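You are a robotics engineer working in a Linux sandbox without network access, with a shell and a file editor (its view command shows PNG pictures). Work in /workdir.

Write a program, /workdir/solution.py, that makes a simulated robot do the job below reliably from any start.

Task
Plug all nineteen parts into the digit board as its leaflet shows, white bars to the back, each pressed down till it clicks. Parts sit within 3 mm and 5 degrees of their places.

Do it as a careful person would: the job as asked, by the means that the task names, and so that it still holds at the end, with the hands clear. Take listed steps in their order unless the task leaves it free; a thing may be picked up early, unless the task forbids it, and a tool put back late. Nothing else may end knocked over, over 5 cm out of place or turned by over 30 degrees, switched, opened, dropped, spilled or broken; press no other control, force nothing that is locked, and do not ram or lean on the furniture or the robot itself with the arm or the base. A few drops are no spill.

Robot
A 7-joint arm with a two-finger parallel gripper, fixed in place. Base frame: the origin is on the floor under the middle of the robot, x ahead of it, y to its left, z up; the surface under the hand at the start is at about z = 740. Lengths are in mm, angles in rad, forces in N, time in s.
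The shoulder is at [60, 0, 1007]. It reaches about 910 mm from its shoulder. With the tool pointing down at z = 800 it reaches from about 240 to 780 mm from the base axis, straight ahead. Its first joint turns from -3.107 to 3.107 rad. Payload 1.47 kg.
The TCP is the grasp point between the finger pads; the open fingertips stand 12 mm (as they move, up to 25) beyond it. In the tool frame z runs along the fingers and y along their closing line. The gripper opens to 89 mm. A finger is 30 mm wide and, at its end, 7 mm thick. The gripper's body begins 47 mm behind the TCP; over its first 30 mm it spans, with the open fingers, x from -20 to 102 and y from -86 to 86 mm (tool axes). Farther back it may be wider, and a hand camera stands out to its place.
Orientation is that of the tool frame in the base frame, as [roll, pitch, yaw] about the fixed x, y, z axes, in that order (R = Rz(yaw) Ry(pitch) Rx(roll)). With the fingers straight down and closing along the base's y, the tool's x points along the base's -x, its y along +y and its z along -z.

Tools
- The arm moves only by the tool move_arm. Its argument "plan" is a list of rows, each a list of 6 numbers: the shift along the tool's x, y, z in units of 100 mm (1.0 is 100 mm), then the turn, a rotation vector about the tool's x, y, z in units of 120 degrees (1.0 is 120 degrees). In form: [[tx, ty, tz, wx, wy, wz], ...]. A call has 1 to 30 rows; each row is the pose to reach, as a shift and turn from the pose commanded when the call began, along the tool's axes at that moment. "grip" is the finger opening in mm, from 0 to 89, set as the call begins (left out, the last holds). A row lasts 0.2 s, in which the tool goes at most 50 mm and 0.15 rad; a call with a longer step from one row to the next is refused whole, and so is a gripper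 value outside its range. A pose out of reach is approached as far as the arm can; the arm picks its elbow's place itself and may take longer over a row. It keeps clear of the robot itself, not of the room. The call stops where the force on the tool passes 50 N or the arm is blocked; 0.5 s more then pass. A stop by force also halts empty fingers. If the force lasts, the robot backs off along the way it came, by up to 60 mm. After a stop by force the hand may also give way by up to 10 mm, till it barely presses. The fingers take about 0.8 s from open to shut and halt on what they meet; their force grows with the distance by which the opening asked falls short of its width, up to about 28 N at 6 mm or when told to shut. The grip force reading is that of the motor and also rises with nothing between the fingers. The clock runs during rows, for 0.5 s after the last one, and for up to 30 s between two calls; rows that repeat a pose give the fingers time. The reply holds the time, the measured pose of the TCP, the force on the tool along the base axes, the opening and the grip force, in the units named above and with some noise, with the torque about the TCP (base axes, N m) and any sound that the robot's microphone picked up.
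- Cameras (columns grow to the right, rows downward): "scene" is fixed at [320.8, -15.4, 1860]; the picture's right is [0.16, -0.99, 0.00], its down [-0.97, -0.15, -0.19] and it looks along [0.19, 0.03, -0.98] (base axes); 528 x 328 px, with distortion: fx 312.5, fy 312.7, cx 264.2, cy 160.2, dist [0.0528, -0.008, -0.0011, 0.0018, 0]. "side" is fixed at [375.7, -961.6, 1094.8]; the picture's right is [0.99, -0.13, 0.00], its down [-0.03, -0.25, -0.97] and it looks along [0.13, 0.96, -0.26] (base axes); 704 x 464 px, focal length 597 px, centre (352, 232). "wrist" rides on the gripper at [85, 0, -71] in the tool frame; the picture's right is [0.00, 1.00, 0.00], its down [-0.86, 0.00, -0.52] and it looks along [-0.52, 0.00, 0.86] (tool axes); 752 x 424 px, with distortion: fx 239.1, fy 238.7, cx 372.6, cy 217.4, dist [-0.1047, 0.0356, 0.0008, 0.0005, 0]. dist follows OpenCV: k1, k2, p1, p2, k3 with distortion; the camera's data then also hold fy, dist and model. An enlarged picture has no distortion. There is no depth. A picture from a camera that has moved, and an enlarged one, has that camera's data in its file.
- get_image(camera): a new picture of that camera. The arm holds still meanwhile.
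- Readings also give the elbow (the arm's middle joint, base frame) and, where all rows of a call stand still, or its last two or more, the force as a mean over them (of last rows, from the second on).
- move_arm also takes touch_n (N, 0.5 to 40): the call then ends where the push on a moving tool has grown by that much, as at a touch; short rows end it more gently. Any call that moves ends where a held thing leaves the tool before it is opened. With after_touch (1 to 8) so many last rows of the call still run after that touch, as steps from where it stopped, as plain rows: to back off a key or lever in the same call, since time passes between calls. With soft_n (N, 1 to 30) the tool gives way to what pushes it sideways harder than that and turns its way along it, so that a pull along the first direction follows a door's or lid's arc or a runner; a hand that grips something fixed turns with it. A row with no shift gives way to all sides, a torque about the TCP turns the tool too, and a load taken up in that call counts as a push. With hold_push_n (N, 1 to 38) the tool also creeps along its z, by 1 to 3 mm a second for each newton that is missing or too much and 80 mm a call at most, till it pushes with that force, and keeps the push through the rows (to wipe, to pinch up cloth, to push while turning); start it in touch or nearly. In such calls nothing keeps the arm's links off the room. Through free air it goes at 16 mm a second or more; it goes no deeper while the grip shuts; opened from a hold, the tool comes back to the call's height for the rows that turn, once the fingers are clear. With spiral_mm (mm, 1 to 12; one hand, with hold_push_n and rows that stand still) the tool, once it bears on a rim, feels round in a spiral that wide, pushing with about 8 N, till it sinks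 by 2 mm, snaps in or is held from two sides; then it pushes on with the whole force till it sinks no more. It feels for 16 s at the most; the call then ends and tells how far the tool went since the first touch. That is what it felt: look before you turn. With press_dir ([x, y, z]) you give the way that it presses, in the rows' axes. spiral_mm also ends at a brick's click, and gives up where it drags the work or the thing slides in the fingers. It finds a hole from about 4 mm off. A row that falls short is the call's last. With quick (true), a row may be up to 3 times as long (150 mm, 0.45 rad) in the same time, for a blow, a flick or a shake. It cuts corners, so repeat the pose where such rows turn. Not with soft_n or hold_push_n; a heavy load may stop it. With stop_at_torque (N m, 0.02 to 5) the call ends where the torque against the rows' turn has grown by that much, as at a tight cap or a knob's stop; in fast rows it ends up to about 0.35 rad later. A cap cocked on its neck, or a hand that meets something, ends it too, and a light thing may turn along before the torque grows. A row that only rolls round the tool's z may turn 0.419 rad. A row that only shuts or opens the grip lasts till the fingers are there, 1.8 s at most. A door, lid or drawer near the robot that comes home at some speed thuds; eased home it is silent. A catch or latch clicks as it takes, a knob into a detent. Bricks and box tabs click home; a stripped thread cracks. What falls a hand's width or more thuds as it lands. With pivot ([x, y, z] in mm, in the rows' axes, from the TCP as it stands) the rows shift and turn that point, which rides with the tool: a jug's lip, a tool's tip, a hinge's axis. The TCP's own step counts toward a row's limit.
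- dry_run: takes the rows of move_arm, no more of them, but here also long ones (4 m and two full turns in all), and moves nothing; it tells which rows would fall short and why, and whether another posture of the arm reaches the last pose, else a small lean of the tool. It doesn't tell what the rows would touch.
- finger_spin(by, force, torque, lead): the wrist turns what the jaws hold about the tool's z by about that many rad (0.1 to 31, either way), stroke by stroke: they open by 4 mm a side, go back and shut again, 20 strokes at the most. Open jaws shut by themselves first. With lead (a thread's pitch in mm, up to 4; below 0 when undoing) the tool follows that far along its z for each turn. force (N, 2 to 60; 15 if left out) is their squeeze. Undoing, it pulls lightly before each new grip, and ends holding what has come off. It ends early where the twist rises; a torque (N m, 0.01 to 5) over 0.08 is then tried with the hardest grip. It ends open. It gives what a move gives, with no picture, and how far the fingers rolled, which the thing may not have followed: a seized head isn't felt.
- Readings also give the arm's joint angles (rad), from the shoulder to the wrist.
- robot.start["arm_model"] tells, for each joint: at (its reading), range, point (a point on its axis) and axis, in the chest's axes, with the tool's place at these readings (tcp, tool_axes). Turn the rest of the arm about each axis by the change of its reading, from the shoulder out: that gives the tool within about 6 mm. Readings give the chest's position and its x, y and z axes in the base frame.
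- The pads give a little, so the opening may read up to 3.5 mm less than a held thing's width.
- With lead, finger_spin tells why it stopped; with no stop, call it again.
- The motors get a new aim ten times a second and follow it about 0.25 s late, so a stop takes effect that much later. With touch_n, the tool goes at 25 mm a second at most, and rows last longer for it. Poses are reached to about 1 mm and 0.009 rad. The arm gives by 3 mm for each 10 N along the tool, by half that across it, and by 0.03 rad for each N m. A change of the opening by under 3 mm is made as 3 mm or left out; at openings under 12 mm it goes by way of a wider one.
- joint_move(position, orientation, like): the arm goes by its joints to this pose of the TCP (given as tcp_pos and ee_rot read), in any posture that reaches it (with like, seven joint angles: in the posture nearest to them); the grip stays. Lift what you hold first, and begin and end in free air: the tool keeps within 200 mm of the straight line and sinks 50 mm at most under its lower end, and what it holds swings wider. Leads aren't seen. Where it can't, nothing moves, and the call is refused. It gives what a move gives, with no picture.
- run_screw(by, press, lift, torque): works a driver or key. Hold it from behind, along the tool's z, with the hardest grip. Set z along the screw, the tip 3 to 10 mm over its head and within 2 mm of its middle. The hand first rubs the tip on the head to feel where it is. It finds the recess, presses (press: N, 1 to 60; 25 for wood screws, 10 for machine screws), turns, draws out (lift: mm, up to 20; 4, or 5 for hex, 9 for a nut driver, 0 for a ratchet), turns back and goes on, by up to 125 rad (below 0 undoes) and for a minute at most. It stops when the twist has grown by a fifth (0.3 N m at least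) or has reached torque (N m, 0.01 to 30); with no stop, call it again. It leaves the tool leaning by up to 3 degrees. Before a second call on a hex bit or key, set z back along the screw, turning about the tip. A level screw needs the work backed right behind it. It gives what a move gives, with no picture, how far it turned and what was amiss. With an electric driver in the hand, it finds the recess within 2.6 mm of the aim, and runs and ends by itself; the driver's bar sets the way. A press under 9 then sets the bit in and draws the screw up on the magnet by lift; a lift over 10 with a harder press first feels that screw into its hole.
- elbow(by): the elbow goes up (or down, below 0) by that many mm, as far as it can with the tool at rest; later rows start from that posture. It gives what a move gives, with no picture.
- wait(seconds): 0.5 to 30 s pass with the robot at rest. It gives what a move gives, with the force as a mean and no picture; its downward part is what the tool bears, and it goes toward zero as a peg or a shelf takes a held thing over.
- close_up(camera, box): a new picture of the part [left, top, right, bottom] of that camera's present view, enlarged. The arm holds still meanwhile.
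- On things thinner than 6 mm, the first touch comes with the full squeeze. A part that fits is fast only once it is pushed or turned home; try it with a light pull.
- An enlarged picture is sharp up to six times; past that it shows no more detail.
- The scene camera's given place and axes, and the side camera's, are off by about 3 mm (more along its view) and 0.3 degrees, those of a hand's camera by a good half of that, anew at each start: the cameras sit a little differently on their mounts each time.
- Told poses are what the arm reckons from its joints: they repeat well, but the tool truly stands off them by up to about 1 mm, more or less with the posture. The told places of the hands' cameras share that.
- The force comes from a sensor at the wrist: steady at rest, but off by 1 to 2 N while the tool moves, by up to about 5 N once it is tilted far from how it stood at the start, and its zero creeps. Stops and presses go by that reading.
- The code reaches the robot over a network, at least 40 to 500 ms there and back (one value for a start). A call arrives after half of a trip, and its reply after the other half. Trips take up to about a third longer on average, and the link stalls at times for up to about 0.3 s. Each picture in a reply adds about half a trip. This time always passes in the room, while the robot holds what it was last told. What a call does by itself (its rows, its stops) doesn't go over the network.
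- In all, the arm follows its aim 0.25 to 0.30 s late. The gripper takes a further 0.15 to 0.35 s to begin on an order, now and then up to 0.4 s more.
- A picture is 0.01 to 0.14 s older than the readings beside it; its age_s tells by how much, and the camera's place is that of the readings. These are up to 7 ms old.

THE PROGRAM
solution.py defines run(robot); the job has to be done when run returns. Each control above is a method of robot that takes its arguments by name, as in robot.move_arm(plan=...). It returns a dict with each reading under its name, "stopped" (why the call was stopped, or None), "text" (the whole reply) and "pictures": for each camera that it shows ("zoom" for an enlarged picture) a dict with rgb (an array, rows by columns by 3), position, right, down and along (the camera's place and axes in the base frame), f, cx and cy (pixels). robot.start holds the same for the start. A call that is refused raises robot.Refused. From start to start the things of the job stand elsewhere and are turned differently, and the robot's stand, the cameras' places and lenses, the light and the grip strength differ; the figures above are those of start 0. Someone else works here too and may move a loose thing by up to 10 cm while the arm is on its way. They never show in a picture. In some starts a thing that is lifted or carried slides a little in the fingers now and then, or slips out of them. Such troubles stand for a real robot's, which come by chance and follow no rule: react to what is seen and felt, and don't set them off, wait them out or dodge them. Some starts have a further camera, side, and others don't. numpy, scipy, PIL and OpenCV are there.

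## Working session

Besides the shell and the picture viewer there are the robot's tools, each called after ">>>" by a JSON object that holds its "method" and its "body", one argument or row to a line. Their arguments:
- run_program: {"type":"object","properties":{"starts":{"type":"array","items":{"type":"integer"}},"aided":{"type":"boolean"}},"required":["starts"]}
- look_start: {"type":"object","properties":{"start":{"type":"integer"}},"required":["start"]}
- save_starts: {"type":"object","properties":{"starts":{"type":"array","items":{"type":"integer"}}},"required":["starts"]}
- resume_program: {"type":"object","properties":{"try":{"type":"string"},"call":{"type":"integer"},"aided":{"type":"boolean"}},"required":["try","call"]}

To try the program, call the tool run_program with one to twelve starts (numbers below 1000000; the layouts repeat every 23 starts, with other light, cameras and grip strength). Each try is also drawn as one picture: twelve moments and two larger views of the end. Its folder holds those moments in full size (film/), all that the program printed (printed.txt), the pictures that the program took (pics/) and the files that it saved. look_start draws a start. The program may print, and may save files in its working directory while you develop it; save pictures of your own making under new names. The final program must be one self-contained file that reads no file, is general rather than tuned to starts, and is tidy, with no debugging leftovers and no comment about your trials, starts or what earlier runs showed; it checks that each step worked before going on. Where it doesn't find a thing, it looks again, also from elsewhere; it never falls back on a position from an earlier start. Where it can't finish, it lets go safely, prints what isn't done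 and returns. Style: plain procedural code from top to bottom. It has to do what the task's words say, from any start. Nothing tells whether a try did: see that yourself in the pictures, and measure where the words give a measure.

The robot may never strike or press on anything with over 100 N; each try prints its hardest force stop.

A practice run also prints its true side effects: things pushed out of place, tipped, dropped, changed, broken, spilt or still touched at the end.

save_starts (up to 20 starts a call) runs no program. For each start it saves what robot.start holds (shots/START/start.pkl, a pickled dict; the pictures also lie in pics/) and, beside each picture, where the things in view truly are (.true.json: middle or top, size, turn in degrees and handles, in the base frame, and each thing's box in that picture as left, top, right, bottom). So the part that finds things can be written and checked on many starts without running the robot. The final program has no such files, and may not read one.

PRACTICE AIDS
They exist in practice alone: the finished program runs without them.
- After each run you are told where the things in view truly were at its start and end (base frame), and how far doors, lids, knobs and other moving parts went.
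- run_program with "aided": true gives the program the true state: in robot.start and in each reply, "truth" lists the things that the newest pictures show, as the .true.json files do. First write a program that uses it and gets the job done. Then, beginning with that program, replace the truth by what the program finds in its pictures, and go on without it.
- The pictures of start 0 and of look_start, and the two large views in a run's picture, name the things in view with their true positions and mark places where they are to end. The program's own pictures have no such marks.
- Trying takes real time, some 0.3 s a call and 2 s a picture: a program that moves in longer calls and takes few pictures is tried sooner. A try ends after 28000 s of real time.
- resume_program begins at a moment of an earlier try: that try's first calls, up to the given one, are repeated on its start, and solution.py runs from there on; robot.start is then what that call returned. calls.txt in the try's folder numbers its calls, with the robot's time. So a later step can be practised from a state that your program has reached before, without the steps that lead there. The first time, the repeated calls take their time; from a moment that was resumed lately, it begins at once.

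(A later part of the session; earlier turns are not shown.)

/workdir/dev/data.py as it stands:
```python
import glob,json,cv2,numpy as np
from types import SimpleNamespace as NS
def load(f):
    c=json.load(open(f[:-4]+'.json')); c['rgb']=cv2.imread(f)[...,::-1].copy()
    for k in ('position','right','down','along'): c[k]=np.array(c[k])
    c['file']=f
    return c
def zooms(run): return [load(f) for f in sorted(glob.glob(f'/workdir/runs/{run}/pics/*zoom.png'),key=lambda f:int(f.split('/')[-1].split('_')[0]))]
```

```bash
cd /workdir; cat src/70_work.py; cat dev/debug.py
```

```text
# ---------------------------------------------------------------- handling a part

def forget(part):
    bench.parts = [other for other in bench.parts if other is not part]


def close_in(part, tool, angles, width):
    """Brings the hand just above a pose at a part, and takes a last look that the part is still there."""
    part.failures.append(tool)
    set_grip(width)
    travel(shifted(tool, 30 * approach(tool)), angles)
    views = facing([photograph(part.middle, 125)], part.middle, fixed_boxes() + loose_boxes(part), margin=0)
    fill, visible = agreement(part.kind, part.frame, views) if views else (1, 0)
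    if visible > 0.3 and fill + edge_support(part.kind, part.frame, views) < 0.6 and len(part.failures) < 5:
        raise Setback("the part isn't where it was")


def pick_up(part, grasp):
    close_in(part, grasp.tool, grasp.angles, grasp.opening)
    glide(grasp.tool, 4, touch_n=4)
    if length(arm.pose[:3, 3] - grasp.tool[:3, 3]) > 3:
        raise Setback("the fingers met something on the way down")
    set_grip(grasp.least - 9)
    if not grasp.least - 3 <= arm.width <= grasp.width + 3:
        set_grip(max(grasp.opening, arm.width + 6))
        raise Setback("the fingers didn't close on the part as planned")
    frame = np.linalg.inv(arm.pose) @ part.frame
    frame = pose(grasp.held[:3, :3], (frame[0, 3], grasp.held[1, 3], frame[2, 3]))
    arm.held = SimpleNamespace(kind=part.kind, frame=frame, width=arm.width, least=grasp.least, failures=part.failures)
    forget(part)
    rise(12)


def drag(part, plan):
    """Presses the shut fingertips lightly on a part and draws it along the table."""
    close_in(part, plan.tool, plan.angles, 0)
    glide(shifted(plan.tool, 8 * UP), 5, touch_n=4)
    if not glide(shifted(plan.tool, -4 * UP), 1.5, touch_n=2.5) or arm.pose[2, 3] > plan.tool[2, 3] + 5:
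        raise Setback("the fingertips didn't come down on the part")
    start = arm.pose
    glide(shifted(start, plan.way), 4, hold_push_n=4, press_dir=(-start[2, :3]).tolist())
    part.frame = shifted(part.frame, (arm.pose - start)[:3, 3] * (1, 1, 0))
    part.middle = carry(part.frame, body_middle(part.kind))
    rise(12)


def fit_held(view):
    """How the held part sits between the pads, and a grade for that.

    Faces seen at a grazing angle mirror the board and are left out; with only one in full view the tilt is taken as known.
    """
    kind, frame = arm.held.kind, arm.pose @ arm.held.frame
    middle, view.hand, view.grazing, view.rim = body_middle(kind), [], 0.2, 0.3
    views = facing([view], carry(frame, middle), [], margin=-30)
    sight = unit(carry(np.linalg.inv(frame), view.frame[:3, 3]) - middle)
    along, closing = np.outer(sight, sight), np.outer(arm.held.frame[1, :3], arm.held.frame[1, :3])
    tilting = 2e-4 * (abs(sight).max() < 0.96 and not is_large(kind))
    slack = block_diag(4 * np.eye(3) - 3.3 * along, 1e-4 * along + 1e-5 * np.eye(3) + tilting * closing)
    options = []
    for depth in (0, 0, 0, -3, 3):
        shifts = depth * sight + dice.normal(size=(300, 3)) @ (np.eye(3) - along) * np.linspace(0, 5, 300)[:, None]
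        starts = frame @ pose(position=shifts)
        fit = refine(kind, starts[np.subtract(*coverage(kind, starts, views)).argmax()], views, slack, (2.5, 2, 1.5, 1, 0.8))
        grade = edge_support(kind, fit, views) + agreement(kind, fit, views)[0]
        options.append((grade - 0.012 * length(carry(fit, middle) - carry(frame, middle)), fit))
    quality, fit = max(options, key=lambda option: option[0])
    arm.dbg = [options[0][0], quality]
    return np.linalg.inv(arm.pose) @ fit, quality


def measure_held():
    """Measures the held part's pose anew; gives the picture."""
    held = arm.held
    view = photograph(carry(arm.pose @ held.frame, body_middle(held.kind)), 170 if is_large(held.kind) else 115)
    frame, quality = fit_held(view)
    if quality > 0.8:
        held.frame = frame
    return view


def socket_error(view):
    """How far the sockets in a picture are from where the board's pose has them."""
    sockets, pixels = socket_sightings(view, bench.board, 2.5)
    errors = on_level(view, pixels, bench.board[2, 3]) - carry(bench.board, sockets)
    return np.median(errors, 0) if len(errors) > 1 else np.zeros(3)


def let_go():
    """Opens the fingers and draws them back along the part's sides."""
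    arm.held = None
    set_grip(arm.width + 10)
    glide(shifted(arm.aim, 32 * approach(arm.aim)), 10)


def is_over(frame, seat, tolerance):
    """Whether a part stands upright over its seat, with the pins at least part way in."""
    return (length(frame[:2, 3] - seat[:2, 3]) < tolerance and angle_between(frame, seat) < 3 * tolerance
            and frame[2, 3] - seat[2, 3] < PIN_LENGTH - 2)


def insert(seat):
    """Feels the held part's pins into their sockets and lets go; they slide most of the way in by themselves."""
    held, width, hover = arm.held, round(arm.held.width), (PIN_LENGTH + 7) * UP
    travel(shifted(seat, hover + 20 * UP) @ np.linalg.inv(held.frame))
    closing, hand = arm.aim[:3, 1], np.vstack([hand_skin(width + 10, 13), finger_skin(width + 10, 7.5)])
    for along, across in ((0, 0), (0, 0), (2.5, 0), (-2.5, 0), (0, 2), (0, -2), (5, 0), (-5, 0)):
        goal = shifted(seat, socket_error(measure_held()) + along * np.cross(closing, UP) + across * closing)
        (tool,), (lift,) = releasing(goal[None], held.frame, width)
        tool = shifted(tool, max(0, 3 - lift) * UP)
        if lift > 10.5 or tool[2, 2] > -np.cos(np.radians(67)) or distance_to(carry(tool, hand), fixed_boxes()).min() < 0:
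            raise Setback("the part sits too badly in the fingers")
        above = shifted(goal, hover) @ np.linalg.inv(held.frame)
        if glide(above, 5, touch_n=5):
            bench.stale = True
            raise Setback("something is in the way on the board")
        glide(tool, 2.5, touch_n=6)
        if arm.pose[2, 3] - tool[2, 3] < max(1.2, 8 - max(lift, 3)):
            measure_held()
            if is_over(arm.pose @ held.frame, goal, 2.5):
                let_go()
                return
        glide(above, 7)
    raise Setback("the pins don't find the sockets")


def press_home(kind, seat, seen):
    """Presses a part down with the fingertips, on either side of its resistor, button or chip, till it clicks.

    A part that was seen standing in its sockets may have clicked before.
    """
    top = KINDS[kind][0][2] + (KINDS[kind][2][3] if kind == "display" else 0)
    seated = seat @ pose(DOWN, (0, 0, top + finger_tip(18)))
    rise()
    set_grip(18)
    travel(shifted(seated, 15 * UP))
    glide(shifted(seated, -4 * UP), 2, touch_n=2.5)
    home = False
    for force in (25, 34) if -2 < arm.pose[2, 3] - seated[2, 3] < 11 else ():
        reply = command(arm.robot.move_arm, arm.aim, plan=[[0.0] * 6] * 8, hold_push_n=force, soft_n=3)
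        clicked = any(sound in reply["text"] for sound in ("snap", "click"))
        home = abs(arm.pose[2, 3] - seated[2, 3]) < (2.2 if clicked else 1.5 * (seen and force > 30))
        if home:
            break
    command(arm.robot.move_arm, shifted(arm.aim, 50 * UP), plan=[[0, 0, -0.1 * k, 0, 0, 0] for k in (1, 2, 3, 5)])
    if not home:
        raise Setback("the part didn't click home")


def set_down():
    """Lowers the held part till it touches, lets go, and notes where it lies."""
    held = arm.held
    drop = carry(arm.aim, moving_points())[:, 2].min() - bench.table
    glide(shifted(arm.aim, -drop * UP), 3, touch_n=3)
    bench.parts.append(new_part(held.kind, arm.pose @ held.frame, SURE, held.failures))
    let_go()


def lay_down(goal):
    """Puts the held part on the free table."""
    (tool,), _ = releasing(goal[None], arm.held.frame, round(arm.held.width))
    travel(shifted(tool, 14 * UP))
    set_down()


def make_safe():
    """After a setback: puts down what the fingers still hold, on the free table if it can, and lifts the hand clear."""
    for attempt in range(6):
        try:
            rise(20)
            held = arm.held
            if not held:
                return
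            part = new_part(held.kind, arm.pose @ held.frame, SURE, held.failures + [arm.pose] * attempt)
            grasp = SimpleNamespace(held=held.frame, width=round(held.width), cost=0, pluggable=False)
            move = best_move(part, [grasp], resting_goals(part))
            if move and attempt < 4:
                lay_down(move.goal)
            else:
                if attempt < 5:
                    travel(pose(DOWN, free_spots(part)[0] + 80 * UP))
                set_down()
        except Setback as setback:
            print(f"While clearing the hand: {setback}.")


# ---------------------------------------------------------------- the job

def next_part(kind):
    """The part to handle next: one that lies on the board, else the likeliest and nearest of the wanted kind."""
    def rank(part):
        return (len(part.failures) / 2 - 3 * over_board(part.middle, -5) - 3 * min(part.quality, SURE)
                + length(part.middle - arm.pose[:3, 3]) / 600)

    strays = [part for part in bench.parts if over_board(part.middle, -5) and len(part.failures) < 6
              and part.quality > (LIKELY if part.kind == "black" else 1.3)]
    return min(strays + [part for part in bench.parts if part.kind == kind], default=None, key=rank)


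def advance(part, seats):
    """Takes a part into one of the seats, or at least to where that will be easier; tells whether it is in."""
    move = plan_move(part, seats)
    if move is None or move.grasp.cost > 8 + 2 * len(part.failures):
        plan = plan_drag(part)
        if plan:
            drag(part, plan)
            return False
    if move is None:
        part.failures.append(np.eye(4))
        raise Setback("no grasp fits")
    pick_up(part, move.grasp)
    if move.plugs:
        insert(move.goal)
    else:
        lay_down(move.goal)
    return move.plugs


def fill_place(kind, seat):
    """Finds a part of this kind, plugs it in and presses it home; tells whether that worked."""
    seats, surveys = seats_of(kind, seat), 0
    for _ in range(30):
        try:
            if bench.stale or next_part(kind) is None:
                surveys += 1
                if surveys > 5:
                    break
                survey()
            candidate = next_part(kind)
            part = candidate and inspect(candidate)
            if part is None or part.quality < LIKELY - 0.1:
                forget(part)
                bench.stale = candidate is None or (over_board(candidate.middle, 0) and candidate.quality > LIKELY)
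                continue
            seen = part.kind == kind and any(is_over(part.frame, one, 2) for one in seats) and len(part.failures) % 3 < 2
            if seen or advance(part, seats if part.kind == kind else []):
                forget(part)
                standing = new_part(kind, seat, SURE, part.failures * seen + [np.eye(4)] * seen)
                bench.parts.append(standing)
                press_home(kind, seat, seen)
                forget(standing)
                bench.plugged.append((kind, seat))
                return True
        except Setback as setback:
            print(f"Trying again with the {kind} part: {setback}.")
            make_safe()
    return False


def check_board():
    """Looks at the board from above, and strikes off the parts that aren't where they were plugged in."""
    set_grip(89)
    views = [view for y in (-80, 80) for view in look(carry(bench.board, (0, y, 0)), 280, 215, from_above)]
    for entry in list(bench.plugged):
        kind, seat = entry
        near = facing(views, carry(seat, body_middle(kind)), [], most=1)
        if near and agreement(kind, seat, near)[0] + edge_support(kind, seat, near) < 0.5:
            bench.plugged, bench.stale = [other for other in bench.plugged if other is not entry], True


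def places_left():
    seats = [(kind, bench.board @ pose(position=(x, y, 0))) for kind, x, y in PLACES]
    return [(kind, seat) for kind, seat in seats if not any(np.allclose(seat, frame) for _, frame in bench.plugged)]


def run(robot):
    vars(bench).update(table=TABLE_GUESS, leaflets=[], racks=[], plugged=[], parts=[], clutter=[], stale=True)
    learn_arm(robot)
    views = find_board()
    if not views:
        print("Not done: the digit board wasn't found, so nothing is plugged in.")
        return
    survey(views)
    for _ in range(2):
        for kind, seat in places_left():
            fill_place(kind, seat)
        check_board()
        if not places_left():
            break
    for kind, seat in places_left():
        print(f"Not done: the {kind} part at {seat[:2, 3].round()}.")


# ---- dev hooks
import time as _time, pickle as _pk, os as _os
np.set_printoptions(suppress=True, precision=2, linewidth=200)
_T={}
_BUDGET=dict(pics=330)
class _Over(BaseException): pass
def _wrap(name, after=None):
    f=globals()[name]
    def g(*a,**k):
        t=_time.process_time()
        try: r=f(*a,**k)
        finally: _T[name]=_T.get(name,0)+_time.process_time()-t
        if after: after(r,*a,**k)
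        return r
    globals()[name]=g
def _pre(name,f0):
    f=globals()[name]
    def g(*a,**k): f0(*a,**k); return f(*a,**k)
    globals()[name]=g
_N={'calls':0,'pics':0,'n':0}
_W=_time.time()
_command=command
def command(control,target,**k):
    try: r=_command(control,target,**k)
    except Setback as e:
        if 'refused' in str(e): print('   REFUSED',str(e)[20:60],target[:3,3].round(),np.array(k.get('like',[])),'from',arm.pose[:3,3].round(),arm.angles)
        else: _N['calls']+=1; print('   SLIP',arm.width,arm.pose[:3,3])
        raise
    _N['calls']+=1; _N['t']=r['t']
    if r['stopped'] and 'as much as was asked' not in r['stopped']: print('   STOP',r['stopped'][:90],r['tcp_pos'],r['ft_force'])
    elif not r['stopped'] and 'hold_push_n' not in k and length(arm.pose[:3,3]-target[:3,3])>3: print('   SHORT',target[:3,3],r['tcp_pos'],r['ft_force'],r['joint angles'],[l for l in r['text'].split('\n') if ': ' not in l[:18]][:2])
    if 'touch_n' in k and r['stopped']: print('   touch',k['touch_n'],'off',arm.pose[:3,3]-target[:3,3],r['ft_force'])
    if 'hold_push_n' in k: print('   press',k['hold_push_n'],round(arm.pose[2,3]-_N.get('seated',0),1),r['ft_force'],r['width'],any(x in r['text'] for x in ('snap','click')))
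    _h=[l for l in r['text'].split('\n') if l.startswith('heard')]
    if _h and 'hold_push_n' not in k: print('   ',_h)
    return r
def _pic(v,*a):
    v.index=_N['pics']; _N['pics']+=1
    if _N['pics']>_BUDGET['pics']: raise _Over
_wrap('photograph',_pic)
def _slim(v): return dict(index=v.index,told=v.told,hand=v.hand,tool=v.tool)
def _dump(tag,**k):
    _N['n']+=1; _pk.dump(dict(bench=dict(vars(bench)),error=arm.camera_error,offset=arm.camera_offset,pose=arm.pose,held=arm.held,camera=arm.camera,**k),open(f"d{_N['n']:03d}_{tag}.pkl",'wb')); return _N['n']
_pre('read_survey',lambda views:_dump('survey',views=[_slim(v) for v in views]))
_pre('read_close_ups',lambda part,point,views:_dump('close',part=part,point=point,views=[_slim(v) for v in views]))
_pre('plan_move',lambda part,seats:_dump('plan',part=part,seats=seats,angles=arm.angles))
_pre('fill_place',lambda kind,seat:print(f"== {kind} {carry(np.linalg.inv(bench.board),seat[:3,3])[:2].round()} t={_N.get('t')} call {_N['calls']+_N['pics']} pic {_N['pics']} wall {_time.time()-_W:.0f}"))
_wrap('find_board',lambda r:print('board',bench.board[:3,3],round(np.degrees(bench.board[1,0]),2),arm.camera_offset,arm.camera_error[:3,3],bench.white))
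_wrap('read_survey',lambda r,v:print(f"  survey d{_N['n']}",len(v),len(bench.racks),len(bench.leaflets),len(bench.clutter),' '.join(f'{p.kind[:3]}{p.quality:.1f}' for p in bench.parts)))
_wrap('read_close_ups',lambda r,p,pt,v:print(f"  close d{_N['n']} {len(v)}v {p.kind} {p.middle.round()} q{p.quality:.2f} ->",r and f'{r.middle.round(1)} q{r.quality:.2f} up{r.frame[2,:3]}'))
def _plan(r,p,s):
    if r is None: print('  plan none'); return
    g=r.grasp; t=r.goal@np.linalg.inv(g.held)
    print(f"  plan d{_N['n']} {'plug' if r.plugs else 'stage'} cost {r.cost:.1f} ({g.cost:.1f}) w{g.width} o{g.opening} lean {np.degrees(np.arccos(min(1,-g.tool[2,2]))):.0f}/{np.degrees(np.arccos(min(1,-t[2,2]))):.0f} over {g.overhang:.1f}",'' if r.plugs else r.goal[:3,3].round())
_wrap('plan_move',_plan)
_mh=measure_held
def measure_held():
    old=arm.held.frame; v=_mh(); d=np.linalg.inv(old)@arm.held.frame
    n=_dump('held',views=[_slim(v)],old=old)
    print(f'  held d{n}',d[:3,3],np.degrees(Rotation.from_matrix(d[:3,:3]).as_rotvec()),np.array(arm.dbg),'w',arm.width,'sockets',socket_error(v)[:2]); return v
_pre('press_home',lambda kind,seat,seen:_N.update(seated=seat[2,3]+KINDS[kind][0][2]+(KINDS[kind][2][3] if kind=='display' else 0)+finger_tip(18)))
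_wrap('plan_drag',lambda r,p:print('  dragplan',r and f'cost {r.cost:.1f} way {r.way.round()} lean {np.degrees(np.arccos(min(1,-r.tool[2,2]))):.0f}'))
_pre('trace',lambda t,a:print('  trace',t[:3,3].round()))
_pre('check_board',lambda:print('== check',len(bench.plugged)))
_wrap('measure_held'); _wrap('travel'); _wrap('viewpoints')
_run=run
def run(robot):
    print('wall start',_W)
    try: _run(robot)
    except _Over: print('OVER BUDGET')
    finally: print('END',len(bench.plugged),_N,{k:round(v) for k,v in _T.items()},'wall',_time.time()-_W,'rss',__import__('resource').getrusage(0).ru_maxrss//1024)
```

```bash
cd /workdir; cat dev/h9.py dev/lib.py dev/log.py dev/v6.py dev/ed.py; ls runs | tail -12
```

```text
# held fits against the sockets: first fit of each grasp that went in at once or later
from lib import *
import re,collections
from multiprocessing import Pool
jobs=[]
for run in sorted(sum((glob.glob(f'/workdir/runs/{a}_*') for a in sys.argv[1].split(',')),[])):
    H=[]
    for l in open(run+'/printed.txt'):
        if 'plan d' in l: H=[]
        m=re.search(r'held d(\d+)',l)
        if m: H.append(int(m[1]))
        if 'press 25' in l and len(H)>1: jobs.append((run.split('/')[-1],H)); H=[]
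        if l.startswith('Trying'): H=[]
def job(j):
    run,H=j; d=restore(run,H[-1]); end=arm.pose.copy(); kind=arm.held.kind
    d=restore(run,H[0]); old=arm.held.frame; prior=d['old']; arm.held.frame=prior
    new,q=fit_held(d['V'][0])
    def err(h):
        f=end@h; tips=carry(np.linalg.inv(bench.board)@f,[(a,b,-12) for a,b in KINDS[kind][1]])
        e=tips[:,:2]-SOCKETS[cKDTree(SOCKETS[:,:2]).query(tips[:,:2])[1],:2]; e=e.mean(0)
        cam=carry(np.linalg.inv(bench.board)@end,arm.camera[:3,3])[:2]-tips[:,:2].mean(0); c=(np.linalg.inv(bench.board)@end)[:2,1]
        fw=np.array([c[1],-c[0]]); fw*=np.sign(fw@cam)
        return [e@fw,e@c]
    arm.camera=d['camera']; sight=unit(carry(np.linalg.inv(prior),arm.camera[:3,3])-body_middle(kind))
    return run,H[0],len(H),kind,np.degrees(np.arccos(sight[2])),err(prior),err(old),err(new),q
with Pool(2) as p: R=p.map(job,jobs)
pickle.dump(R,open('/tmp/h9.pkl','wb'))
for k in KINDS:
    for lo,hi in ((0,25),(25,60),(60,180)):
        a=[r for r in R if r[3]==k and lo<=r[4]<hi]
        if a:
            print(k,lo,len(a),'tries',sum(r[2]>2 for r in a),end=' ')
            for i,n in ((5,'prior'),(6,'old'),(7,'new')): e=np.array([r[i] for r in a]); print(n,e.mean(0).round(1),e.std(0).round(1),end=' ')
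            print()
if len(sys.argv)>2:
    for r in R:
        if r[3] in sys.argv[2]: print(r[:4],round(r[4]),np.round(r[5],1),np.round(r[6],1),np.round(r[7],1),round(r[8],2))
import glob,os,sys,time
sys.path.insert(0,'/workdir/dev')
for _f in sorted(glob.glob('/workdir/src/*.py')): exec(compile(open(_f).read(),_f,'exec'))
from data import load, zooms
from mont import mont
from truth import truth
np.set_printoptions(suppress=True,precision=2,linewidth=160); arm.camera_offset=np.zeros(3); arm.pose=np.eye(4)
def draw(view,kind,frame,im=None,col=(0,255,0)):
    if im is None: im=(255*(view.rgb[...,::-1]/255)**.7).astype(np.uint8).copy()
    pts,ac,outer=outline(kind,frame,view)
    for p,o in zip(project(view,carry(frame,pts)),outer): cv2.circle(im,tuple((p*16).round().astype(int)),14,col if o else (255,0,255),-1,cv2.LINE_AA,4)
    for x,y in KINDS[kind][1]:
        a,b=project(view,carry(frame,[[x,y,0],[x,y,-PIN_LENGTH]])); cv2.line(im,tuple((a*16).astype(int)),tuple((b*16).astype(int)),(0,0,255),1,cv2.LINE_AA,4)
    _,lo,hi=part_boxes(kind)[1]; q=project(view,carry(frame,[[lo[0],lo[1],hi[2]],[lo[0],hi[1],hi[2]],[hi[0],hi[1],hi[2]],[hi[0],lo[1],hi[2]]]))
    cv2.polylines(im,[(q*16).astype(np.int32)],True,(255,255,0),1,cv2.LINE_AA,4)
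    return im
def crop(im,view,kind,frame,mm=45):
    c=project(view,carry(frame,[0,0,5.])); s=view.focal/np.linalg.norm(frame[:3,3]-view.frame[:3,3]); h=int(mm*s)
    return cv2.getRectSubPix(im,(2*h,2*h),(float(c[0]),float(c[1])))

def drawbox(im,proj,b,col):
    f,lo,hi=b; C=np.array(list(product(*zip(lo,hi)))); q=proj(carry(f,C))
    for i in range(8):
        for k in (1,2,4):
            if not i&k: cv2.line(im,tuple(np.clip(q[i],-9e3,9e3).astype(int)),tuple(np.clip(q[i|k],-9e3,9e3).astype(int)),col,1,cv2.LINE_AA)
def plan_picture(V,sc=1.0):
    c=bench.board[:3,3]; X,Y=np.meshgrid(np.arange(c[0]+360,c[0]-400,-1/sc),np.arange(c[1]+560,c[1]-560,-1/sc),indexing='ij'); P=np.stack([X,Y,0*X+747],-1)
    im=np.zeros(X.shape+(3,),np.float32); best=np.full(X.shape,1e9)
    for v in V:
        px=project(v,P); d=length(P-v.frame[:3,3])+1e6*~in_picture(v,px); m=(d<best)&(d<1e6); im[m]=sample(v.rgb,px)[m]; best[m]=d[m]
    im=(255*(im[...,::-1]/255)**.7).astype(np.uint8).copy()
    pr=lambda p:np.stack([(c[1]+560-p[...,1])*sc,(c[0]+360-p[...,0])*sc],-1)
    for b in fixed_boxes()[1:]: drawbox(im,pr,b,(255,0,0))
    for b in bench.clutter: drawbox(im,pr,b,(0,0,255))
    for p in bench.parts:
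        for b in part_boxes(p.kind,p.frame): drawbox(im,pr,b,(0,255,0))
        cv2.putText(im,f'{p.kind[:3]} {p.quality:.2f}',tuple((pr(p.middle)+(-20,-18)).astype(int)),0,.4,(0,255,255))
    return im
def set_board(V,y):
    arm.camera_error=np.eye(4); bench.board=calibrate(V,pose(position=[589,y,764])); bench.table=bench.board[2,3]-24; bench.white=paper_white(V)
    bench.racks,bench.leaflets,bench.plugged,bench.parts,bench.clutter=[],[],[],[],[]

import pickle
def restore(run,n):
    f=glob.glob(f'/workdir/runs/{run}/d{n:03d}_*.pkl')[0]; d=pickle.load(open(f,'rb'))
    vars(bench).update(d['bench']); arm.camera_error=d['error']; arm.camera_offset=d.get('offset',np.zeros(3)); arm.pose=d['pose']; arm.held=d['held']
    Z=sorted(glob.glob(f'/workdir/runs/{run}/pics/*zoom.png'),key=lambda f:int(f.split('/')[-1].split('_')[0]))
    d['V']=[]
    for v in d.get('views',[]):
        w=make_view(load(Z[v['index']]),v['hand']); w.file=Z[v['index']]; d['V'].append(w)
    return d
def bgr(view): return (255*(view.rgb[...,::-1]/255)**.7).astype(np.uint8).copy()
def label(im,t,y=14): cv2.putText(im,t,(3,y),0,.5,(0,255,255),1); return im
import sys,re
for run in sys.argv[1:]:
    print('#####',run); last=None; rep=0
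    for l in open(f'/workdir/runs/{run}/printed.txt'):
        l=l.rstrip()
        if any(k in l for k in ('SHORT','REFUSED','wall start')) and not ('SHORT' in l and 0): continue
        l=re.sub(r'\s+',' ',l).replace('[ ','[').replace(' ]',']').replace('Trying again with the','TRY').strip()
        if l.startswith('touch 2.5'): h=float(re.findall(r'-?[\d.]+',l)[3])-4; continue
        if l.startswith('press'): l=f"press h{h:.1f} "+' '.join(l.split()[1:3]+l.split()[-1:])
        if l.startswith('close'): l=re.sub(r'\[[^\]]*\]$','',l); l=re.sub(r'(\d)\.\d*(?=[ \]].* q\d.\d\d up)',r'\1',l) if 0 else l; l=re.sub(r' \[[^\]]*\] q\S+ ->','',l)
        if l.startswith('held'):
            m=re.findall(r'\[([^\]]*)\]',l); a=[float(x) for x in m[0].split()]; r=[float(x) for x in m[1].split()]; q=[float(x) for x in m[2].split()]
            l=f"{l.split()[1]} held {a[0]:.1f} {a[1]:.1f} {a[2]:.1f} r{r[1]:.1f} q{q[0]:.2f}/{max(q[1:]):.2f}"
        if l.startswith('stands True'): continue
        if l.startswith('touch'): l='touch'+l.split()[1]+' '+re.findall(r'-?[\d.]+',l)[3]
        if l.startswith('survey'): l=l[:150]
        print(('\n' if l.startswith(('==','TRY','close','survey','END','board','While','Not')) else ' | ')+l,end='')
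    print()
# held pictures with model overlay: RUN:n,n
from lib import *
ims=[]
for a in sys.argv[1:]:
    run,ns=a.split(':')
    for n in ns.split(','):
        d=restore(run,int(n)); v=d['V'][0]; h=arm.held; f=arm.pose@h.frame
        raw=bgr(v); im=draw(v,h.kind,f)
        for p in project(v,carry(bench.board,SOCKETS)): cv2.drawMarker(im,tuple(p.round().astype(int)),(0,255,255),0,7)
        c=lambda i:cv2.resize(crop(i,v,h.kind,f,38),(310,310))
        ims.append(np.vstack([label(c(raw),f'{run[4:]} d{n}'),c(im)]))
W=min(5,len(ims))
while len(ims)%W: ims.append(ims[0]*0)
cv2.imwrite('/tmp/o.png',np.vstack([np.hstack(ims[i:i+W]) for i in range(0,len(ims),W)]))
def sub(path,a,b,new):
    path='/workdir/src/'+path; s=open(path).read(); i=s.index(a); j=s.index(b,i+1) if b else len(s); open(path,'w').write(s[:i]+new+s[j:])
def rep(path,a,b):
    path='/workdir/src/'+path; s=open(path).read(); assert a in s,a; open(path,'w').write(s.replace(a,b))
022_start39
022_start40
022_start41
022_start42
022_start43
022_start44
023_start13
023_start16
023_start22
023_start5
023_start7
023_start8
```

```bash
cd /workdir; export OMP_NUM_THREADS=1; python3 dev/log.py 023_start7 | awk '/== red/,0' | cut -c1-900; python3 dev/log.py 023_start22 | awk '/== red/,0' | cut -c1-900
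```

```text
== red [72. 22.] t=1882.0 call 1036 pic 207 wall 2973
close d124 2v red [430.7 -105.9 746.3] q2.12 up | plan d125 stage cost 6.6 (0.8) w30 o39.0 lean 3/5 over 8.6 [390. -171. 747.] | touch3 1.61
close d126 2v red [389.4 -181.3 746.6] q2.23 up | plan d127 plug cost 3.2 (2.0) w30 o39.0 lean 45/45 over 6.8 | d128 held -0.3 0.1 0.3 r-0.0 q1.49/1.49 | d129 held 0.1 0.2 0.3 r-0.0 q1.52/1.52 | press h1.1 25 -0.5 True
== black [-72. 22.] t=1955.0 call 1083 pic 215 wall 3078
close d130 2v black [577.5 -266.5 757.7] q1.86 up
close d131 3v black [577.4 -266.6 758.] q1.96 up
close d132 4v black [577.4 -266.6 757.8] q1.96 up | plan d133 stage cost 19.2 (7.1) w37 o45.0 lean 22/47 over 99.0 [348. -321. 756.]
close d134 2v black [349.8 -330.1 746.4] q2.16 up | plan d135 plug cost 8.4 (4.9) w30 o39.0 lean 61/30 over 3.1 | d136 held 0.2 3.8 0.6 r-0.0 q1.45/1.45 | touch6 9.84 | d137 held 3.0 3.7 -0.4 r0.0 q1.40/1.56 | touch6 9.65 | d138 held -0.6 -7.9 0.4 r0.0 q1.66/1.66 | touch6 9.05 | d139 held -0.5 0.4 0.6 r-0.0 q1.77/1.77 | touch6 7.09 | d140 held -0.5 0.2 0.0 r-0.0 q1.75/1.75 | touch6 8.68 | d141 held -0.1 0.1 0.1 r-0.0 q1.78/1.78 | touch6 8.29 | d142 held 0.0 -0.4 0.3 r-0.0 q1.75/1.75 | touch6 7.91 | d143 held 0.0 0.5 -0.2 r-0.0 q1.75/1.75 | touch6 3.43
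TRY black part: the pins don't find the sockets. | touch3 2.66
close d144 2v black [389. 3.2 746.3] q2.24 up | plan d145 plug cost 9.7 (4.3) w30 o39.0 lean 50/40 over 5.4 | d146 held 2.9 -7.2 -0.6 r0.0 q1.06/1.40 | touch6 8.06 | d147 held -0.1 -3.2 0.4 r0.0 q1.42/1.42 | touch6 8.12 | d148 held 0.1 0.0 0.2 r0.0 q1.41/1.41 | touch6 8.17 | d149 held 0.0 0.3 -0.2 r0.0 q1.37/1.50 | touch6 8.05 | d150 held -0.3 10.1 0.1 r0.0 q1.43/1.65 | touch6 8.06 | d151 held 0.1 4.3 0.4 r0.0 q1.48/1.48 | touch6 7.95 | d152 held -0.0 2.7 -0.3 r-0.0 q1.41/1.47 | touch6 7.92 | d153 held -0.0 0.8 -0.2 r-0.0 q1.45/1.58 | touch6 7.92
TRY black part: the pins don't find the sockets. | trace [357. 43. 911.]
close d154 2v black [397.1 5. 745.9] q2.10 up | plan d155 plug cost 11.0 (7.5) w30 o39.0 lean 29/60 over 7.7
TRY black part: a pose is out of reach.
close d156 2v black [373.9 77.2 746.3] q2.23 up | plan d157 plug cost 11.5 (9.2) w30 o39.0 lean 46/40 over 5.4 | d158 held 0.2 0.4 0.2 r-0.0 q1.45/1.45 | touch6 8.36 | d159 held 0.2 0.1 0.1 r-0.0 q1.45/1.45 | touch6 8.55 | d160 held 0.3 -0.4 0.2 r-0.0 q1.53/1.54 | touch6 8.54 | d161 held 0.3 0.2 -2.5 r-0.0 q1.50/1.51 | touch6 8.33 | d162 held -0.3 -0.2 0.3 r-0.0 q1.67/1.67 | touch6 8.22 | d163 held -0.0 0.1 0.5 r-0.0 q1.67/1.67 | touch6 8.4 | d164 held -0.1 0.2 0.5 r-0.0 q1.70/1.70 | touch6 7.89 | d165 held -0.1 -0.5 0.3 r-0.0 q1.65/1.65 | touch6 8.28
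TRY black part: the pins don't find the sockets. | trace [388. -156. 860.]
close d166 2v black [391.4 -149.6 746.6] q2.24 up | plan d167 plug cost 14.1 (8.7) w30 o39.0 lean 50/40 over 5.4 | trace [492. -68. 851.] | d168 held -0.1 -4.1 0.1 r0.0 q1.38/1.44 | touch6 7.65 | d169 held 0.0 -2.5 1.1 r0.0 q1.44/1.44 | touch6 7.31 | d170 held -0.1 -1.1 -0.6 r0.0 q1.46/1.46 | touch6 7.52 | d171 held -0.2 -3.5 -0.1 r0.0 q1.37/1.45 | touch6 7.6 | d172 held -0.1 -1.2 -0.0 r0.0 q1.42/1.42 | touch6 7.58 | d173 held -0.1 -0.9 0.2 r0.0 q1.38/1.44 | touch6 7.25 | d174 held -0.1 -0.4 -0.5 r-0.0 q1.45/1.45 | touch6 7.26 | d175 held 2.9 -0.5 -0.6 r0.0 q1.37/1.41 | touch6 7.25
TRY black part: the pins don't find the sockets. | trace [400. -93. 846.]
close d176 2v black [401.2 -82.3 746.8] q2.24 up | plan d177 plug cost 6.2 (3.0) w30 o39.0 lean 27/60 over 5.9
TRY black part: a pose is out of reach. | trace [385. -4. 845.] | touch3 2.16
close d178 2v black [388.6 -12.2 746.7] q2.18 up | plan d179 plug cost 11.7 (3.7) w30 o39.0 lean 39/50 over 7.6 | d180 held -0.6 -0.2 -0.5 r-0.0 q1.59/1.59 | touch6 4.82 | d181 held 2.5 -5.3 0.4 r-0.0 q1.24/1.43 | touch6 6.33 | d182 held 0.2 -6.1 0.2 r-0.0 q1.45/1.45 | touch6 6.46 | d183 held -0.3 0.2 -0.2 r-0.0 q1.47/1.47 | touch6 6.46 | d184 held 0.0 -0.1 0.4 r-0.0 q1.36/1.41 | touch6 6.38 | d185 held 0.0 -0.0 -0.3 r-0.0 q1.47/1.49 | touch6 6.46 | d186 held -0.4 -0.0 0.2 r-0.0 q1.33/1.36 | touch6 6.56 | d187 held -0.3 0.2 -0.2 r0.0 q1.39/1.42 | touch6 6.59
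TRY black part: the pins don't find the sockets. | trace [376. -84. 844.] | touch3 1.81
close d188 2v black None
close d189 2v black [714.8 382.6 749.8] q1.08 up
close d190 3v black [714.9 382.5 748.7] q1.10 up
close d191 4v black [714.2 382.2 750.3] q1.02 up
close d192 2v black [376.9 -73.2 746.5] q2.19 up | plan d193 plug cost 11.4 (8.2) w30 o39.0 lean 28/60 over 5.9
TRY black part: a pose is out of reach. | touch3 0.93
close d194 2v black [374.8 -76. 746.4] q2.10 up | plan d195 plug cost 13.4 (4.5) w30 o39.0 lean 38/55 over 7.2 | trace [490. -68. 856.] | d196 held 0.2 1.4 0.7 r0.0 q1.34/1.47 | touch6 3.96 | d197 held 3.0 -10.2 0.0 r-0.0 q1.25/1.29 | touch6 5.18 | d198 held -0.4 -5.3 -0.2 r0.0 q1.24/1.39 | touch6 5.25 | d199 held -3.1 -1.2 -0.4 r0.0 q1.47/1.50 | touch6 4.91 | d200 held -0.2 -1.0 0.5 r-0.0 q1.36/1.36 | touch6 5.23 | d201 held 0.1 -0.2 -0.7 r0.0 q1.47/1.47 | touch6 4.82 | d202 held -0.0 -0.1 0.2 r0.0 q1.37/1.44 | touch6 5.11 | d203 held -0.0 0.1 0.2 r0.0 q1.41/1.49 | touch6 4.99
TRY black part: the pins don't find the sockets. | trace [400. -166. 846.] | touch3 0.83
close d204 2v black [402.3 -158.3 746.5] q2.16 up | plan d205 plug cost 12.6 (4.6) w30 o39.0 lean 41/50 over 7.6 | trace [491. -68. 848.] | d206 held -0.0 -0.1 0.7 r-0.0 q1.35/1.75 | touch6 4.44 | d207 held -2.7 -5.7 -0.2 r0.0 q1.35/1.50 | touch6 5.35 | d208 held 2.9 -1.0 0.2 r0.0 q1.27/1.39 | touch6 5.56 | d209 held -0.5 -5.5 -0.1 r-0.0 q1.36/1.42 | touch6 5.36 | d210 held 2.3 -1.9 0.6 r0.0 q1.36/1.38 | touch6 5.43 | d211 held -2.9 0.7 -0.2 r0.0 q1.35/1.36 | touch6 5.43 | d212 held -2.3 0.8 0.1 r-0.0 q1.39/1.42 | touch6 5.66 | d213 held 3.1 -0.2 -0.3 r0.0 q1.34/1.40 | touch6 5.32
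TRY black part: the pins don't find the sockets. | touch3 0.96
close d214 2v black [375.5 3.4 746.6] q2.14 up | plan d215 plug cost 15.8 (13.2) w30 o39.0 lean 65/25 over 0.4 | d216 held -0.8 -0.3 0.9 r-0.1 q1.80/1.83 | d217 held 1.2 -0.1 -0.1 r0.1 q1.75/1.76 | press h0.8 25 -0.6 True
== check 19
END 19 {'calls': 1289, 'pics': 319, 'n': 217, 't': 2901.5, 'seated': np.float64(811.5918184250764)} {'viewpoints': 14, 'travel': 27, 'photograph': 8, 'find_board': 3, 'read_survey': 78, 'read_close_ups': 74, 'plan_move': 336, 'measure_held': 46, 'plan_drag': 14} wall 4651.780281543732 rss 582
== red [72. 22.] t=1269.2 call 719 pic 137 wall 2045
close d92 2v red [392. -431.9 746.1] q2.25 up | plan d93 plug cost 4.8 (3.7) w30 o39.0 lean 42/50 over 7.6 | d94 held 1.2 0.1 -0.1 r0.0 q1.43/1.43 | touch6 6.02 | d95 held 0.0 0.2 0.3 r0.0 q1.51/1.52 | touch6 5.77 | d96 held -0.4 0.6 0.2 r0.0 q1.49/1.49 | touch6 5.33 | d97 held 0.7 -0.2 0.1 r0.0 q1.46/1.46 | touch6 5.7 | d98 held -0.6 -0.5 0.3 r0.0 q1.46/1.46 | touch6 5.76 | d99 held 0.4 0.6 0.1 r0.0 q1.46/1.46 | touch6 5.85 | d100 held -0.6 -0.4 -2.4 r0.0 q1.44/1.46 | touch6 5.44 | d101 held 0.3 -0.1 0.6 r0.0 q1.44/1.49 | touch6 5.63
TRY red part: the pins don't find the sockets. | touch3 1.09
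close d102 2v red [390.2 -183.7 746.8] q2.21 up | plan d103 plug cost 5.4 (4.2) w30 o39.0 lean 41/50 over 7.6 | d104 held 0.2 0.5 0.1 r-0.0 q1.31/1.31 | touch6 6.47 | d105 held -0.1 0.2 0.2 r-0.0 q1.33/1.33 | touch6 6.15 | d106 held 0.2 0.1 0.1 r-0.0 q1.36/1.36 | touch6 6.23 | d107 held -0.1 -0.1 0.1 r-0.0 q1.30/1.36 | touch6 6.31 | d108 held 0.1 0.1 0.1 r-0.0 q1.39/1.39 | touch6 6.58 | d109 held -0.3 -0.3 0.1 r-0.0 q1.43/1.46 | d110 held 0.5 -0.2 -0.2 r-0.0 q1.57/1.57 | touch6 6.1 | d111 held 0.0 0.2 0.0 r-0.0 q1.59/1.59 | touch6 6.36
TRY red part: the pins don't find the sockets. | touch3 0.69
close d112 2v red [390.7 -181.8 747.] q2.19 up | plan d113 plug cost 8.5 (4.7) w30 o39.0 lean 60/30 over 3.1 | d114 held -0.2 -0.3 0.2 r0.0 q1.68/1.68 | touch6 8.34 | d115 held 1.6 -0.2 0.9 r0.0 q1.17/1.17 | touch6 10.48 | d116 held -0.7 0.1 -0.2 r-0.0 q1.24/1.24 | touch6 10.39 | d117 held -0.3 0.2 -0.2 r-0.0 q1.34/1.34 | touch6 10.4 | d118 held -0.2 -0.3 0.2 r-0.0 q1.32/1.32 | touch6 10.11 | d119 held 0.0 0.1 -0.2 r-0.0 q1.43/1.44 | touch6 10.26 | d120 held -0.1 0.2 0.4 r-0.0 q1.51/1.51 | touch6 10.39 | d121 held -0.1 0.2 -0.4 r-0.0 q1.61/1.61 | touch6 10.43
TRY red part: the pins don't find the sockets. | touch3 0.82
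close d122 2v red [375.6 31.7 747.5] q2.07 up | plan d123 plug cost 4.9 (3.7) w30 o39.0 lean 42/50 over 7.6 | d124 held -2.0 0.1 0.6 r0.0 q1.36/1.36 | touch6 5.29 | d125 held 1.4 -0.2 -0.1 r0.0 q1.26/1.28 | touch6 4.37 | d126 held -0.4 -0.2 0.3 r0.0 q1.34/1.34 | touch6 5.16 | d127 held 0.5 0.4 0.1 r0.0 q1.40/1.40 | touch6 5.64 | d128 held -0.2 -0.1 0.3 r0.0 q1.40/1.40 | touch6 5.82 | d129 held 0.3 0.1 0.1 r0.0 q1.38/1.38 | touch6 5.6 | d130 held -0.2 -0.2 0.2 r0.0 q1.42/1.42 | touch6 5.09 | d131 held 0.4 0.3 -0.1 r0.0 q1.37/1.37 | touch6 5.76
TRY red part: the pins don't find the sockets. | touch3 1.22
close d132 2v red [376.2 105.8 746.2] q2.18 up | plan d133 plug cost 6.8 (3.5) w30 o39.0 lean 63/25 over 1.0 | d134 held 1.3 -0.2 1.7 r-0.3 q1.62/1.63 | touch6 9.34 | d135 held -0.8 -0.1 -0.5 r-0.5 q1.20/1.20 | touch6 9.58 | d136 held 1.0 -0.1 0.5 r-0.2 q1.11/1.14 | touch6 11.58 | d137 held 0.6 0.9 0.0 r-0.0 q1.19/1.21 | d138 held -1.4 -0.6 0.2 r-0.5 q1.03/1.03 | press h1.1 25 -0.3 True
== black [-72. 22.] t=1646.8 call 984 pic 189 wall 2688
close d139 2v black [405.9 -65. 745.8] q2.16 up | plan d140 plug cost 6.5 (3.1) w30 o39.0 lean 30/60 over 7.7
TRY black part: a pose is out of reach. | trace [391. -145. 845.]
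close d141 2v black [389.9 -138.2 747.] q2.22 up | plan d142 plug cost 5.3 (2.1) w30 o39.0 lean 30/60 over 6.4
TRY black part: a pose is out of reach.
close d143 2v black [346.4 -193.7 747.1] q2.11 up | plan d144 plug cost 6.2 (3.0) w30 o39.0 lean 28/60 over 5.9
TRY black part: a pose is out of reach. | touch3 1.83
close d145 2v black [346.9 -194.1 745.9] q2.13 up | plan d146 plug cost 5.4 (3.2) w30 o39.0 lean 64/20 over 0.0 | d147 held 0.6 0.1 0.7 r0.3 q1.32/1.66 | touch6 10.07 | d148 held -0.3 -7.3 0.3 r0.3 q1.32/1.32 | touch6 10.76 | d149 held -0.2 -2.7 0.2 r0.3 q1.25/1.27 | touch6 10.94 | d150 held -0.1 -0.7 0.3 r0.3 q1.33/1.33 | touch6 11.19 | d151 held -2.9 -1.8 1.0 r-0.0 q1.19/1.30 | touch6 11.97 | d152 held 0.1 -0.3 -0.2 r-0.1 q1.39/1.39 | touch6 12.16 | d153 held 0.4 -0.1 0.4 r-0.1 q1.31/1.33 | touch6 12.32 | d154 held 0.0 -0.1 0.2 r0.1 q1.20/1.34 | touch6 12.66
TRY black part: the pins don't find the sockets. | touch3 0.2
close d155 2v black [377.7 -3.4 748.4] q2.02 up
close d156 3v black [376.5 -2.8 746.1] q2.04 up
close d157 4v black [376.5 -2.7 746.3] q2.12 up | plan d158 plug cost 10.1 (4.7) w30 o39.0 lean 50/40 over 5.4 | trace [493. -68. 852.] | d159 held 0.1 0.3 0.9 r0.0 q1.30/1.75 | touch6 5.62 | d160 held 0.1 -0.2 0.4 r0.0 q1.77/1.77 | touch6 6.57 | d161 held -2.9 2.8 0.4 r0.0 q1.34/1.40 | touch6 7.39 | d162 held 0.1 -6.3 0.1 r-0.0 q1.42/1.42 | touch6 7.05 | d163 held -0.1 -2.3 -0.3 r0.0 q1.43/1.43 | touch6 7.01 | d164 held 0.0 -0.3 0.4 r0.0 q1.44/1.44 | touch6 7.07 | d165 held -0.1 -1.4 -0.2 r0.0 q1.35/1.43 | touch6 7.17 | d166 held 0.0 0.2 0.1 r0.0 q1.36/1.38 | touch6 7.06
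TRY black part: the pins don't find the sockets. | touch3 2.34
close d167 2v black [384.3 0.5 747.] q2.01 up
close d168 3v black [383.9 0.4 746.5] q2.06 up | plan d169 plug cost 15.5 (10.1) w30 o39.0 lean 50/40 over 5.4 | d170 held -1.8 -0.2 0.6 r-0.0 q1.28/1.77 | touch6 7.47 | d171 held 2.3 -0.1 0.7 r-0.0 q1.33/1.74 | touch6 5.61 | d172 held 0.1 5.6 -0.1 r-0.0 q1.41/1.41 | touch6 7.76 | d173 held 3.1 2.5 0.5 r-0.0 q1.29/1.35 | touch6 7.54 | d174 held -0.1 -1.6 -0.1 r-0.0 q1.38/1.39 | touch6 7.47 | d175 held -0.0 -0.0 0.1 r-0.0 q1.35/1.40 | touch6 6.95 | d176 held 2.3 1.4 0.5 r0.0 q1.38/1.38 | touch6 7.46 | d177 held 0.3 4.1 -0.5 r-0.0 q1.27/1.29 | touch6 7.25
TRY black part: the pins don't find the sockets. | touch3 3.73
close d178 2v black [378.9 -149.8 747.] q2.15 up | plan d179 plug cost 5.7 (2.5) w30 o39.0 lean 30/60 over 6.4
TRY black part: a pose is out of reach. | trace [555. -217. 869.] | trace [366. -158. 844.] | touch3 0.09
close d180 2v black [373. -151.9 746.4] q2.16 up | plan d181 plug cost 6.6 (3.1) w30 o39.0 lean 33/60 over 7.7
TRY black part: a pose is out of reach. | trace [367. -157. 845.] | touch3 0.07
close d182 2v black [374.6 -150.9 746.4] q2.16 up | plan d183 plug cost 7.4 (3.8) w30 o39.0 lean 64/30 over 4.0 | d184 held 0.5 -0.0 -1.0 r0.0 q1.78/1.78 | touch6 9.35 | d185 held 0.2 4.1 0.6 r0.0 q1.45/1.45 | touch6 9.55 | d186 held -0.0 3.1 0.1 r-0.0 q1.41/1.41 | touch6 9.31 | d187 held 2.8 0.6 -0.9 r-0.0 q1.26/1.45 | touch6 9.18 | d188 held 0.0 0.2 0.2 r-0.0 q1.38/1.38 | touch6 9.18 | d189 held 2.8 -0.3 -1.0 r-0.0 q1.43/1.46 | touch6 8.85 | d190 held 0.0 0.7 0.2 r-0.0 q1.44/1.44 | touch6 9.25 | d191 held -2.9 -1.0 0.8 r-0.0 q1.29/1.35 | touch6 9.05
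TRY black part: the pins don't find the sockets.
close d192 2v black [397.5 -71.8 746.9] q2.07 up | plan d193 plug cost 16.2 (12.8) w30 o39.0 lean 34/60 over 7.7
TRY black part: a pose is out of reach. | touch3 1.09
close d194 2v black [390.9 -78.4 745.5] q2.19 up | plan d195 plug cost 6.2 (3.4) w30 o39.0 lean 62/25 over 1.0 | d196 held 1.6 -0.2 1.2 r-0.1 q1.78/1.79 | d197 held 0.6 0.1 -2.5 r0.1 q1.25/1.32 | press h1.0 25 -0.0 True
== check 19
END 19 {'calls': 1110, 'pics': 261, 'n': 197, 't': 2339.4, 'seated': np.float64(812.000024147109)} {'viewpoints': 10, 'travel': 23, 'photograph': 6, 'find_board': 2, 'read_survey': 36, 'read_close_ups': 43, 'plan_move': 248, 'plan_drag': 13, 'measure_held': 42} wall 3815.76504445076 rss 541
```

```bash
cd /workdir; export OMP_NUM_THREADS=1; time python3 dev/h9.py 022,023 redblack
```

```text
display 0 2 tries 0 prior [-0.7 -0.2] [0.9 0. ] old [ 0.3 -0.2] [0.6 0.5] new [-0.2 -0.4] [0.  0.4] 
display 25 4 tries 0 prior [ 0.1 -0.2] [0.4 0.3] old [0.  0.2] [0.2 0.3] new [-0.1  0.1] [0.1 0.3] 
decoder 0 1 tries 0 prior [0.8 0.3] [0. 0.] old [-0.4  0. ] [0. 0.] new [-0.4  0. ] [0. 0.] 
decoder 25 5 tries 0 prior [-0.1  0.1] [0.9 0.6] old [-0.3  0.6] [0.3 0.3] new [-0.3  0.6] [0.3 0.3] 
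beige 0 40 tries 4 prior [0.3 0.2] [1.1 0.4] old [0.4 0.3] [0.8 0.4] new [0.4 0.3] [0.8 0.4] 
beige 25 1 tries 0 prior [-0.4  0.6] [0. 0.] old [0.1 0.9] [0. 0.] new [0.1 0.9] [0. 0.] 
beige 60 1 tries 0 prior [-0.   0.1] [0. 0.] old [-0.2  0.2] [0. 0.] new [-2.5  0.3] [0. 0.] 
green 0 22 tries 4 prior [0.7 0.2] [1.2 0.4] old [0.6 0.4] [0.6 0.5] new [0.6 0.4] [0.6 0.5] 
green 60 2 tries 0 prior [0.2 0.1] [0.1 0.4] old [0.5 0.1] [0.3 0.2] new [0.5 0.1] [0.3 0.2] 
blue 0 20 tries 3 prior [0.4 0.1] [0.5 0.4] old [0.  0.3] [0.6 0.3] new [0.  0.3] [0.6 0.3] 
blue 60 4 tries 1 prior [0.2 0. ] [0.4 0.4] old [0.4 0.2] [0.2 0.2] new [0.4 0.2] [0.2 0.2] 
black 0 2 tries 0 prior [0.1 0.5] [0.2 0.2] old [-0.2  0.4] [0.  0.1] new [0.6 0.4] [0.6 0.1] 
black 60 4 tries 0 prior [0.5 0. ] [1.7 0.3] old [0.2 0.1] [0.5 0.1] new [2.2 1.1] [1.4 1.9] 
red 0 5 tries 2 prior [-0.2 -0. ] [0.9 0.3] old [-0.2 -0. ] [0.7 0.3] new [-0.5 -0. ] [1.2 0.3] 
red 60 1 tries 1 prior [0. 0.] [0. 0.] old [1.4 0.3] [0. 0.] new [2.9 0.3] [0. 0.] 
('023_start13', 99, 5, 'red') 11 [-1.   0.1] [-1.1 -0.2] [-1.3 -0.2] 1.66
('023_start13', 116, 2, 'black') 70 [0.6 0.2] [-0.1  0.1] [2.9 0.2] 1.79
('023_start16', 132, 2, 'red') 10 [-0.1  0.3] [-0.7  0.5] [-2.1  0.5] 1.39
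('023_start16', 160, 2, 'black') 6 [0.2 0.7] [-0.2  0.3] [0.  0.3] 1.65
('023_start22', 134, 5, 'red') 70 [0. 0.] [1.4 0.3] [2.9 0.3] 1.56
('023_start22', 196, 2, 'black') 70 [-1.8 -0.1] [-0.2 -0. ] [-0.2 -0.1] 1.75
('023_start5', 122, 2, 'red') 6 [-1.2 -0.2] [-0.4 -0.2] [-0.2 -0.2] 1.53
('023_start5', 126, 2, 'black') 20 [-0.1  0.2] [-0.2  0.4] [1.2 0.5] 1.83
('023_start7', 128, 2, 'red') 6 [-0.2  0.1] [ 0.2 -0.1] [-0.1 -0.1] 1.47
('023_start7', 216, 2, 'black') 70 [0.2 0.4] [1. 0.] [2.7 0. ] 1.8
('023_start8', 106, 4, 'red') 17 [ 1.3 -0.4] [ 0.9 -0.1] [ 1.4 -0.2] 1.42
('023_start8', 112, 2, 'black') 75 [ 2.9 -0.4] [-0.1  0.2] [3.2 4.4] 1.42
real	0m11.312s
user	0m16.748s
sys	0m2.161s
```

```bash
cd /workdir; export OMP_NUM_THREADS=1; python3 dev/v6.py 023_start22:94,95,104,109,110 023_start7:139,140,158,162,165
```

```text
(no output)
```

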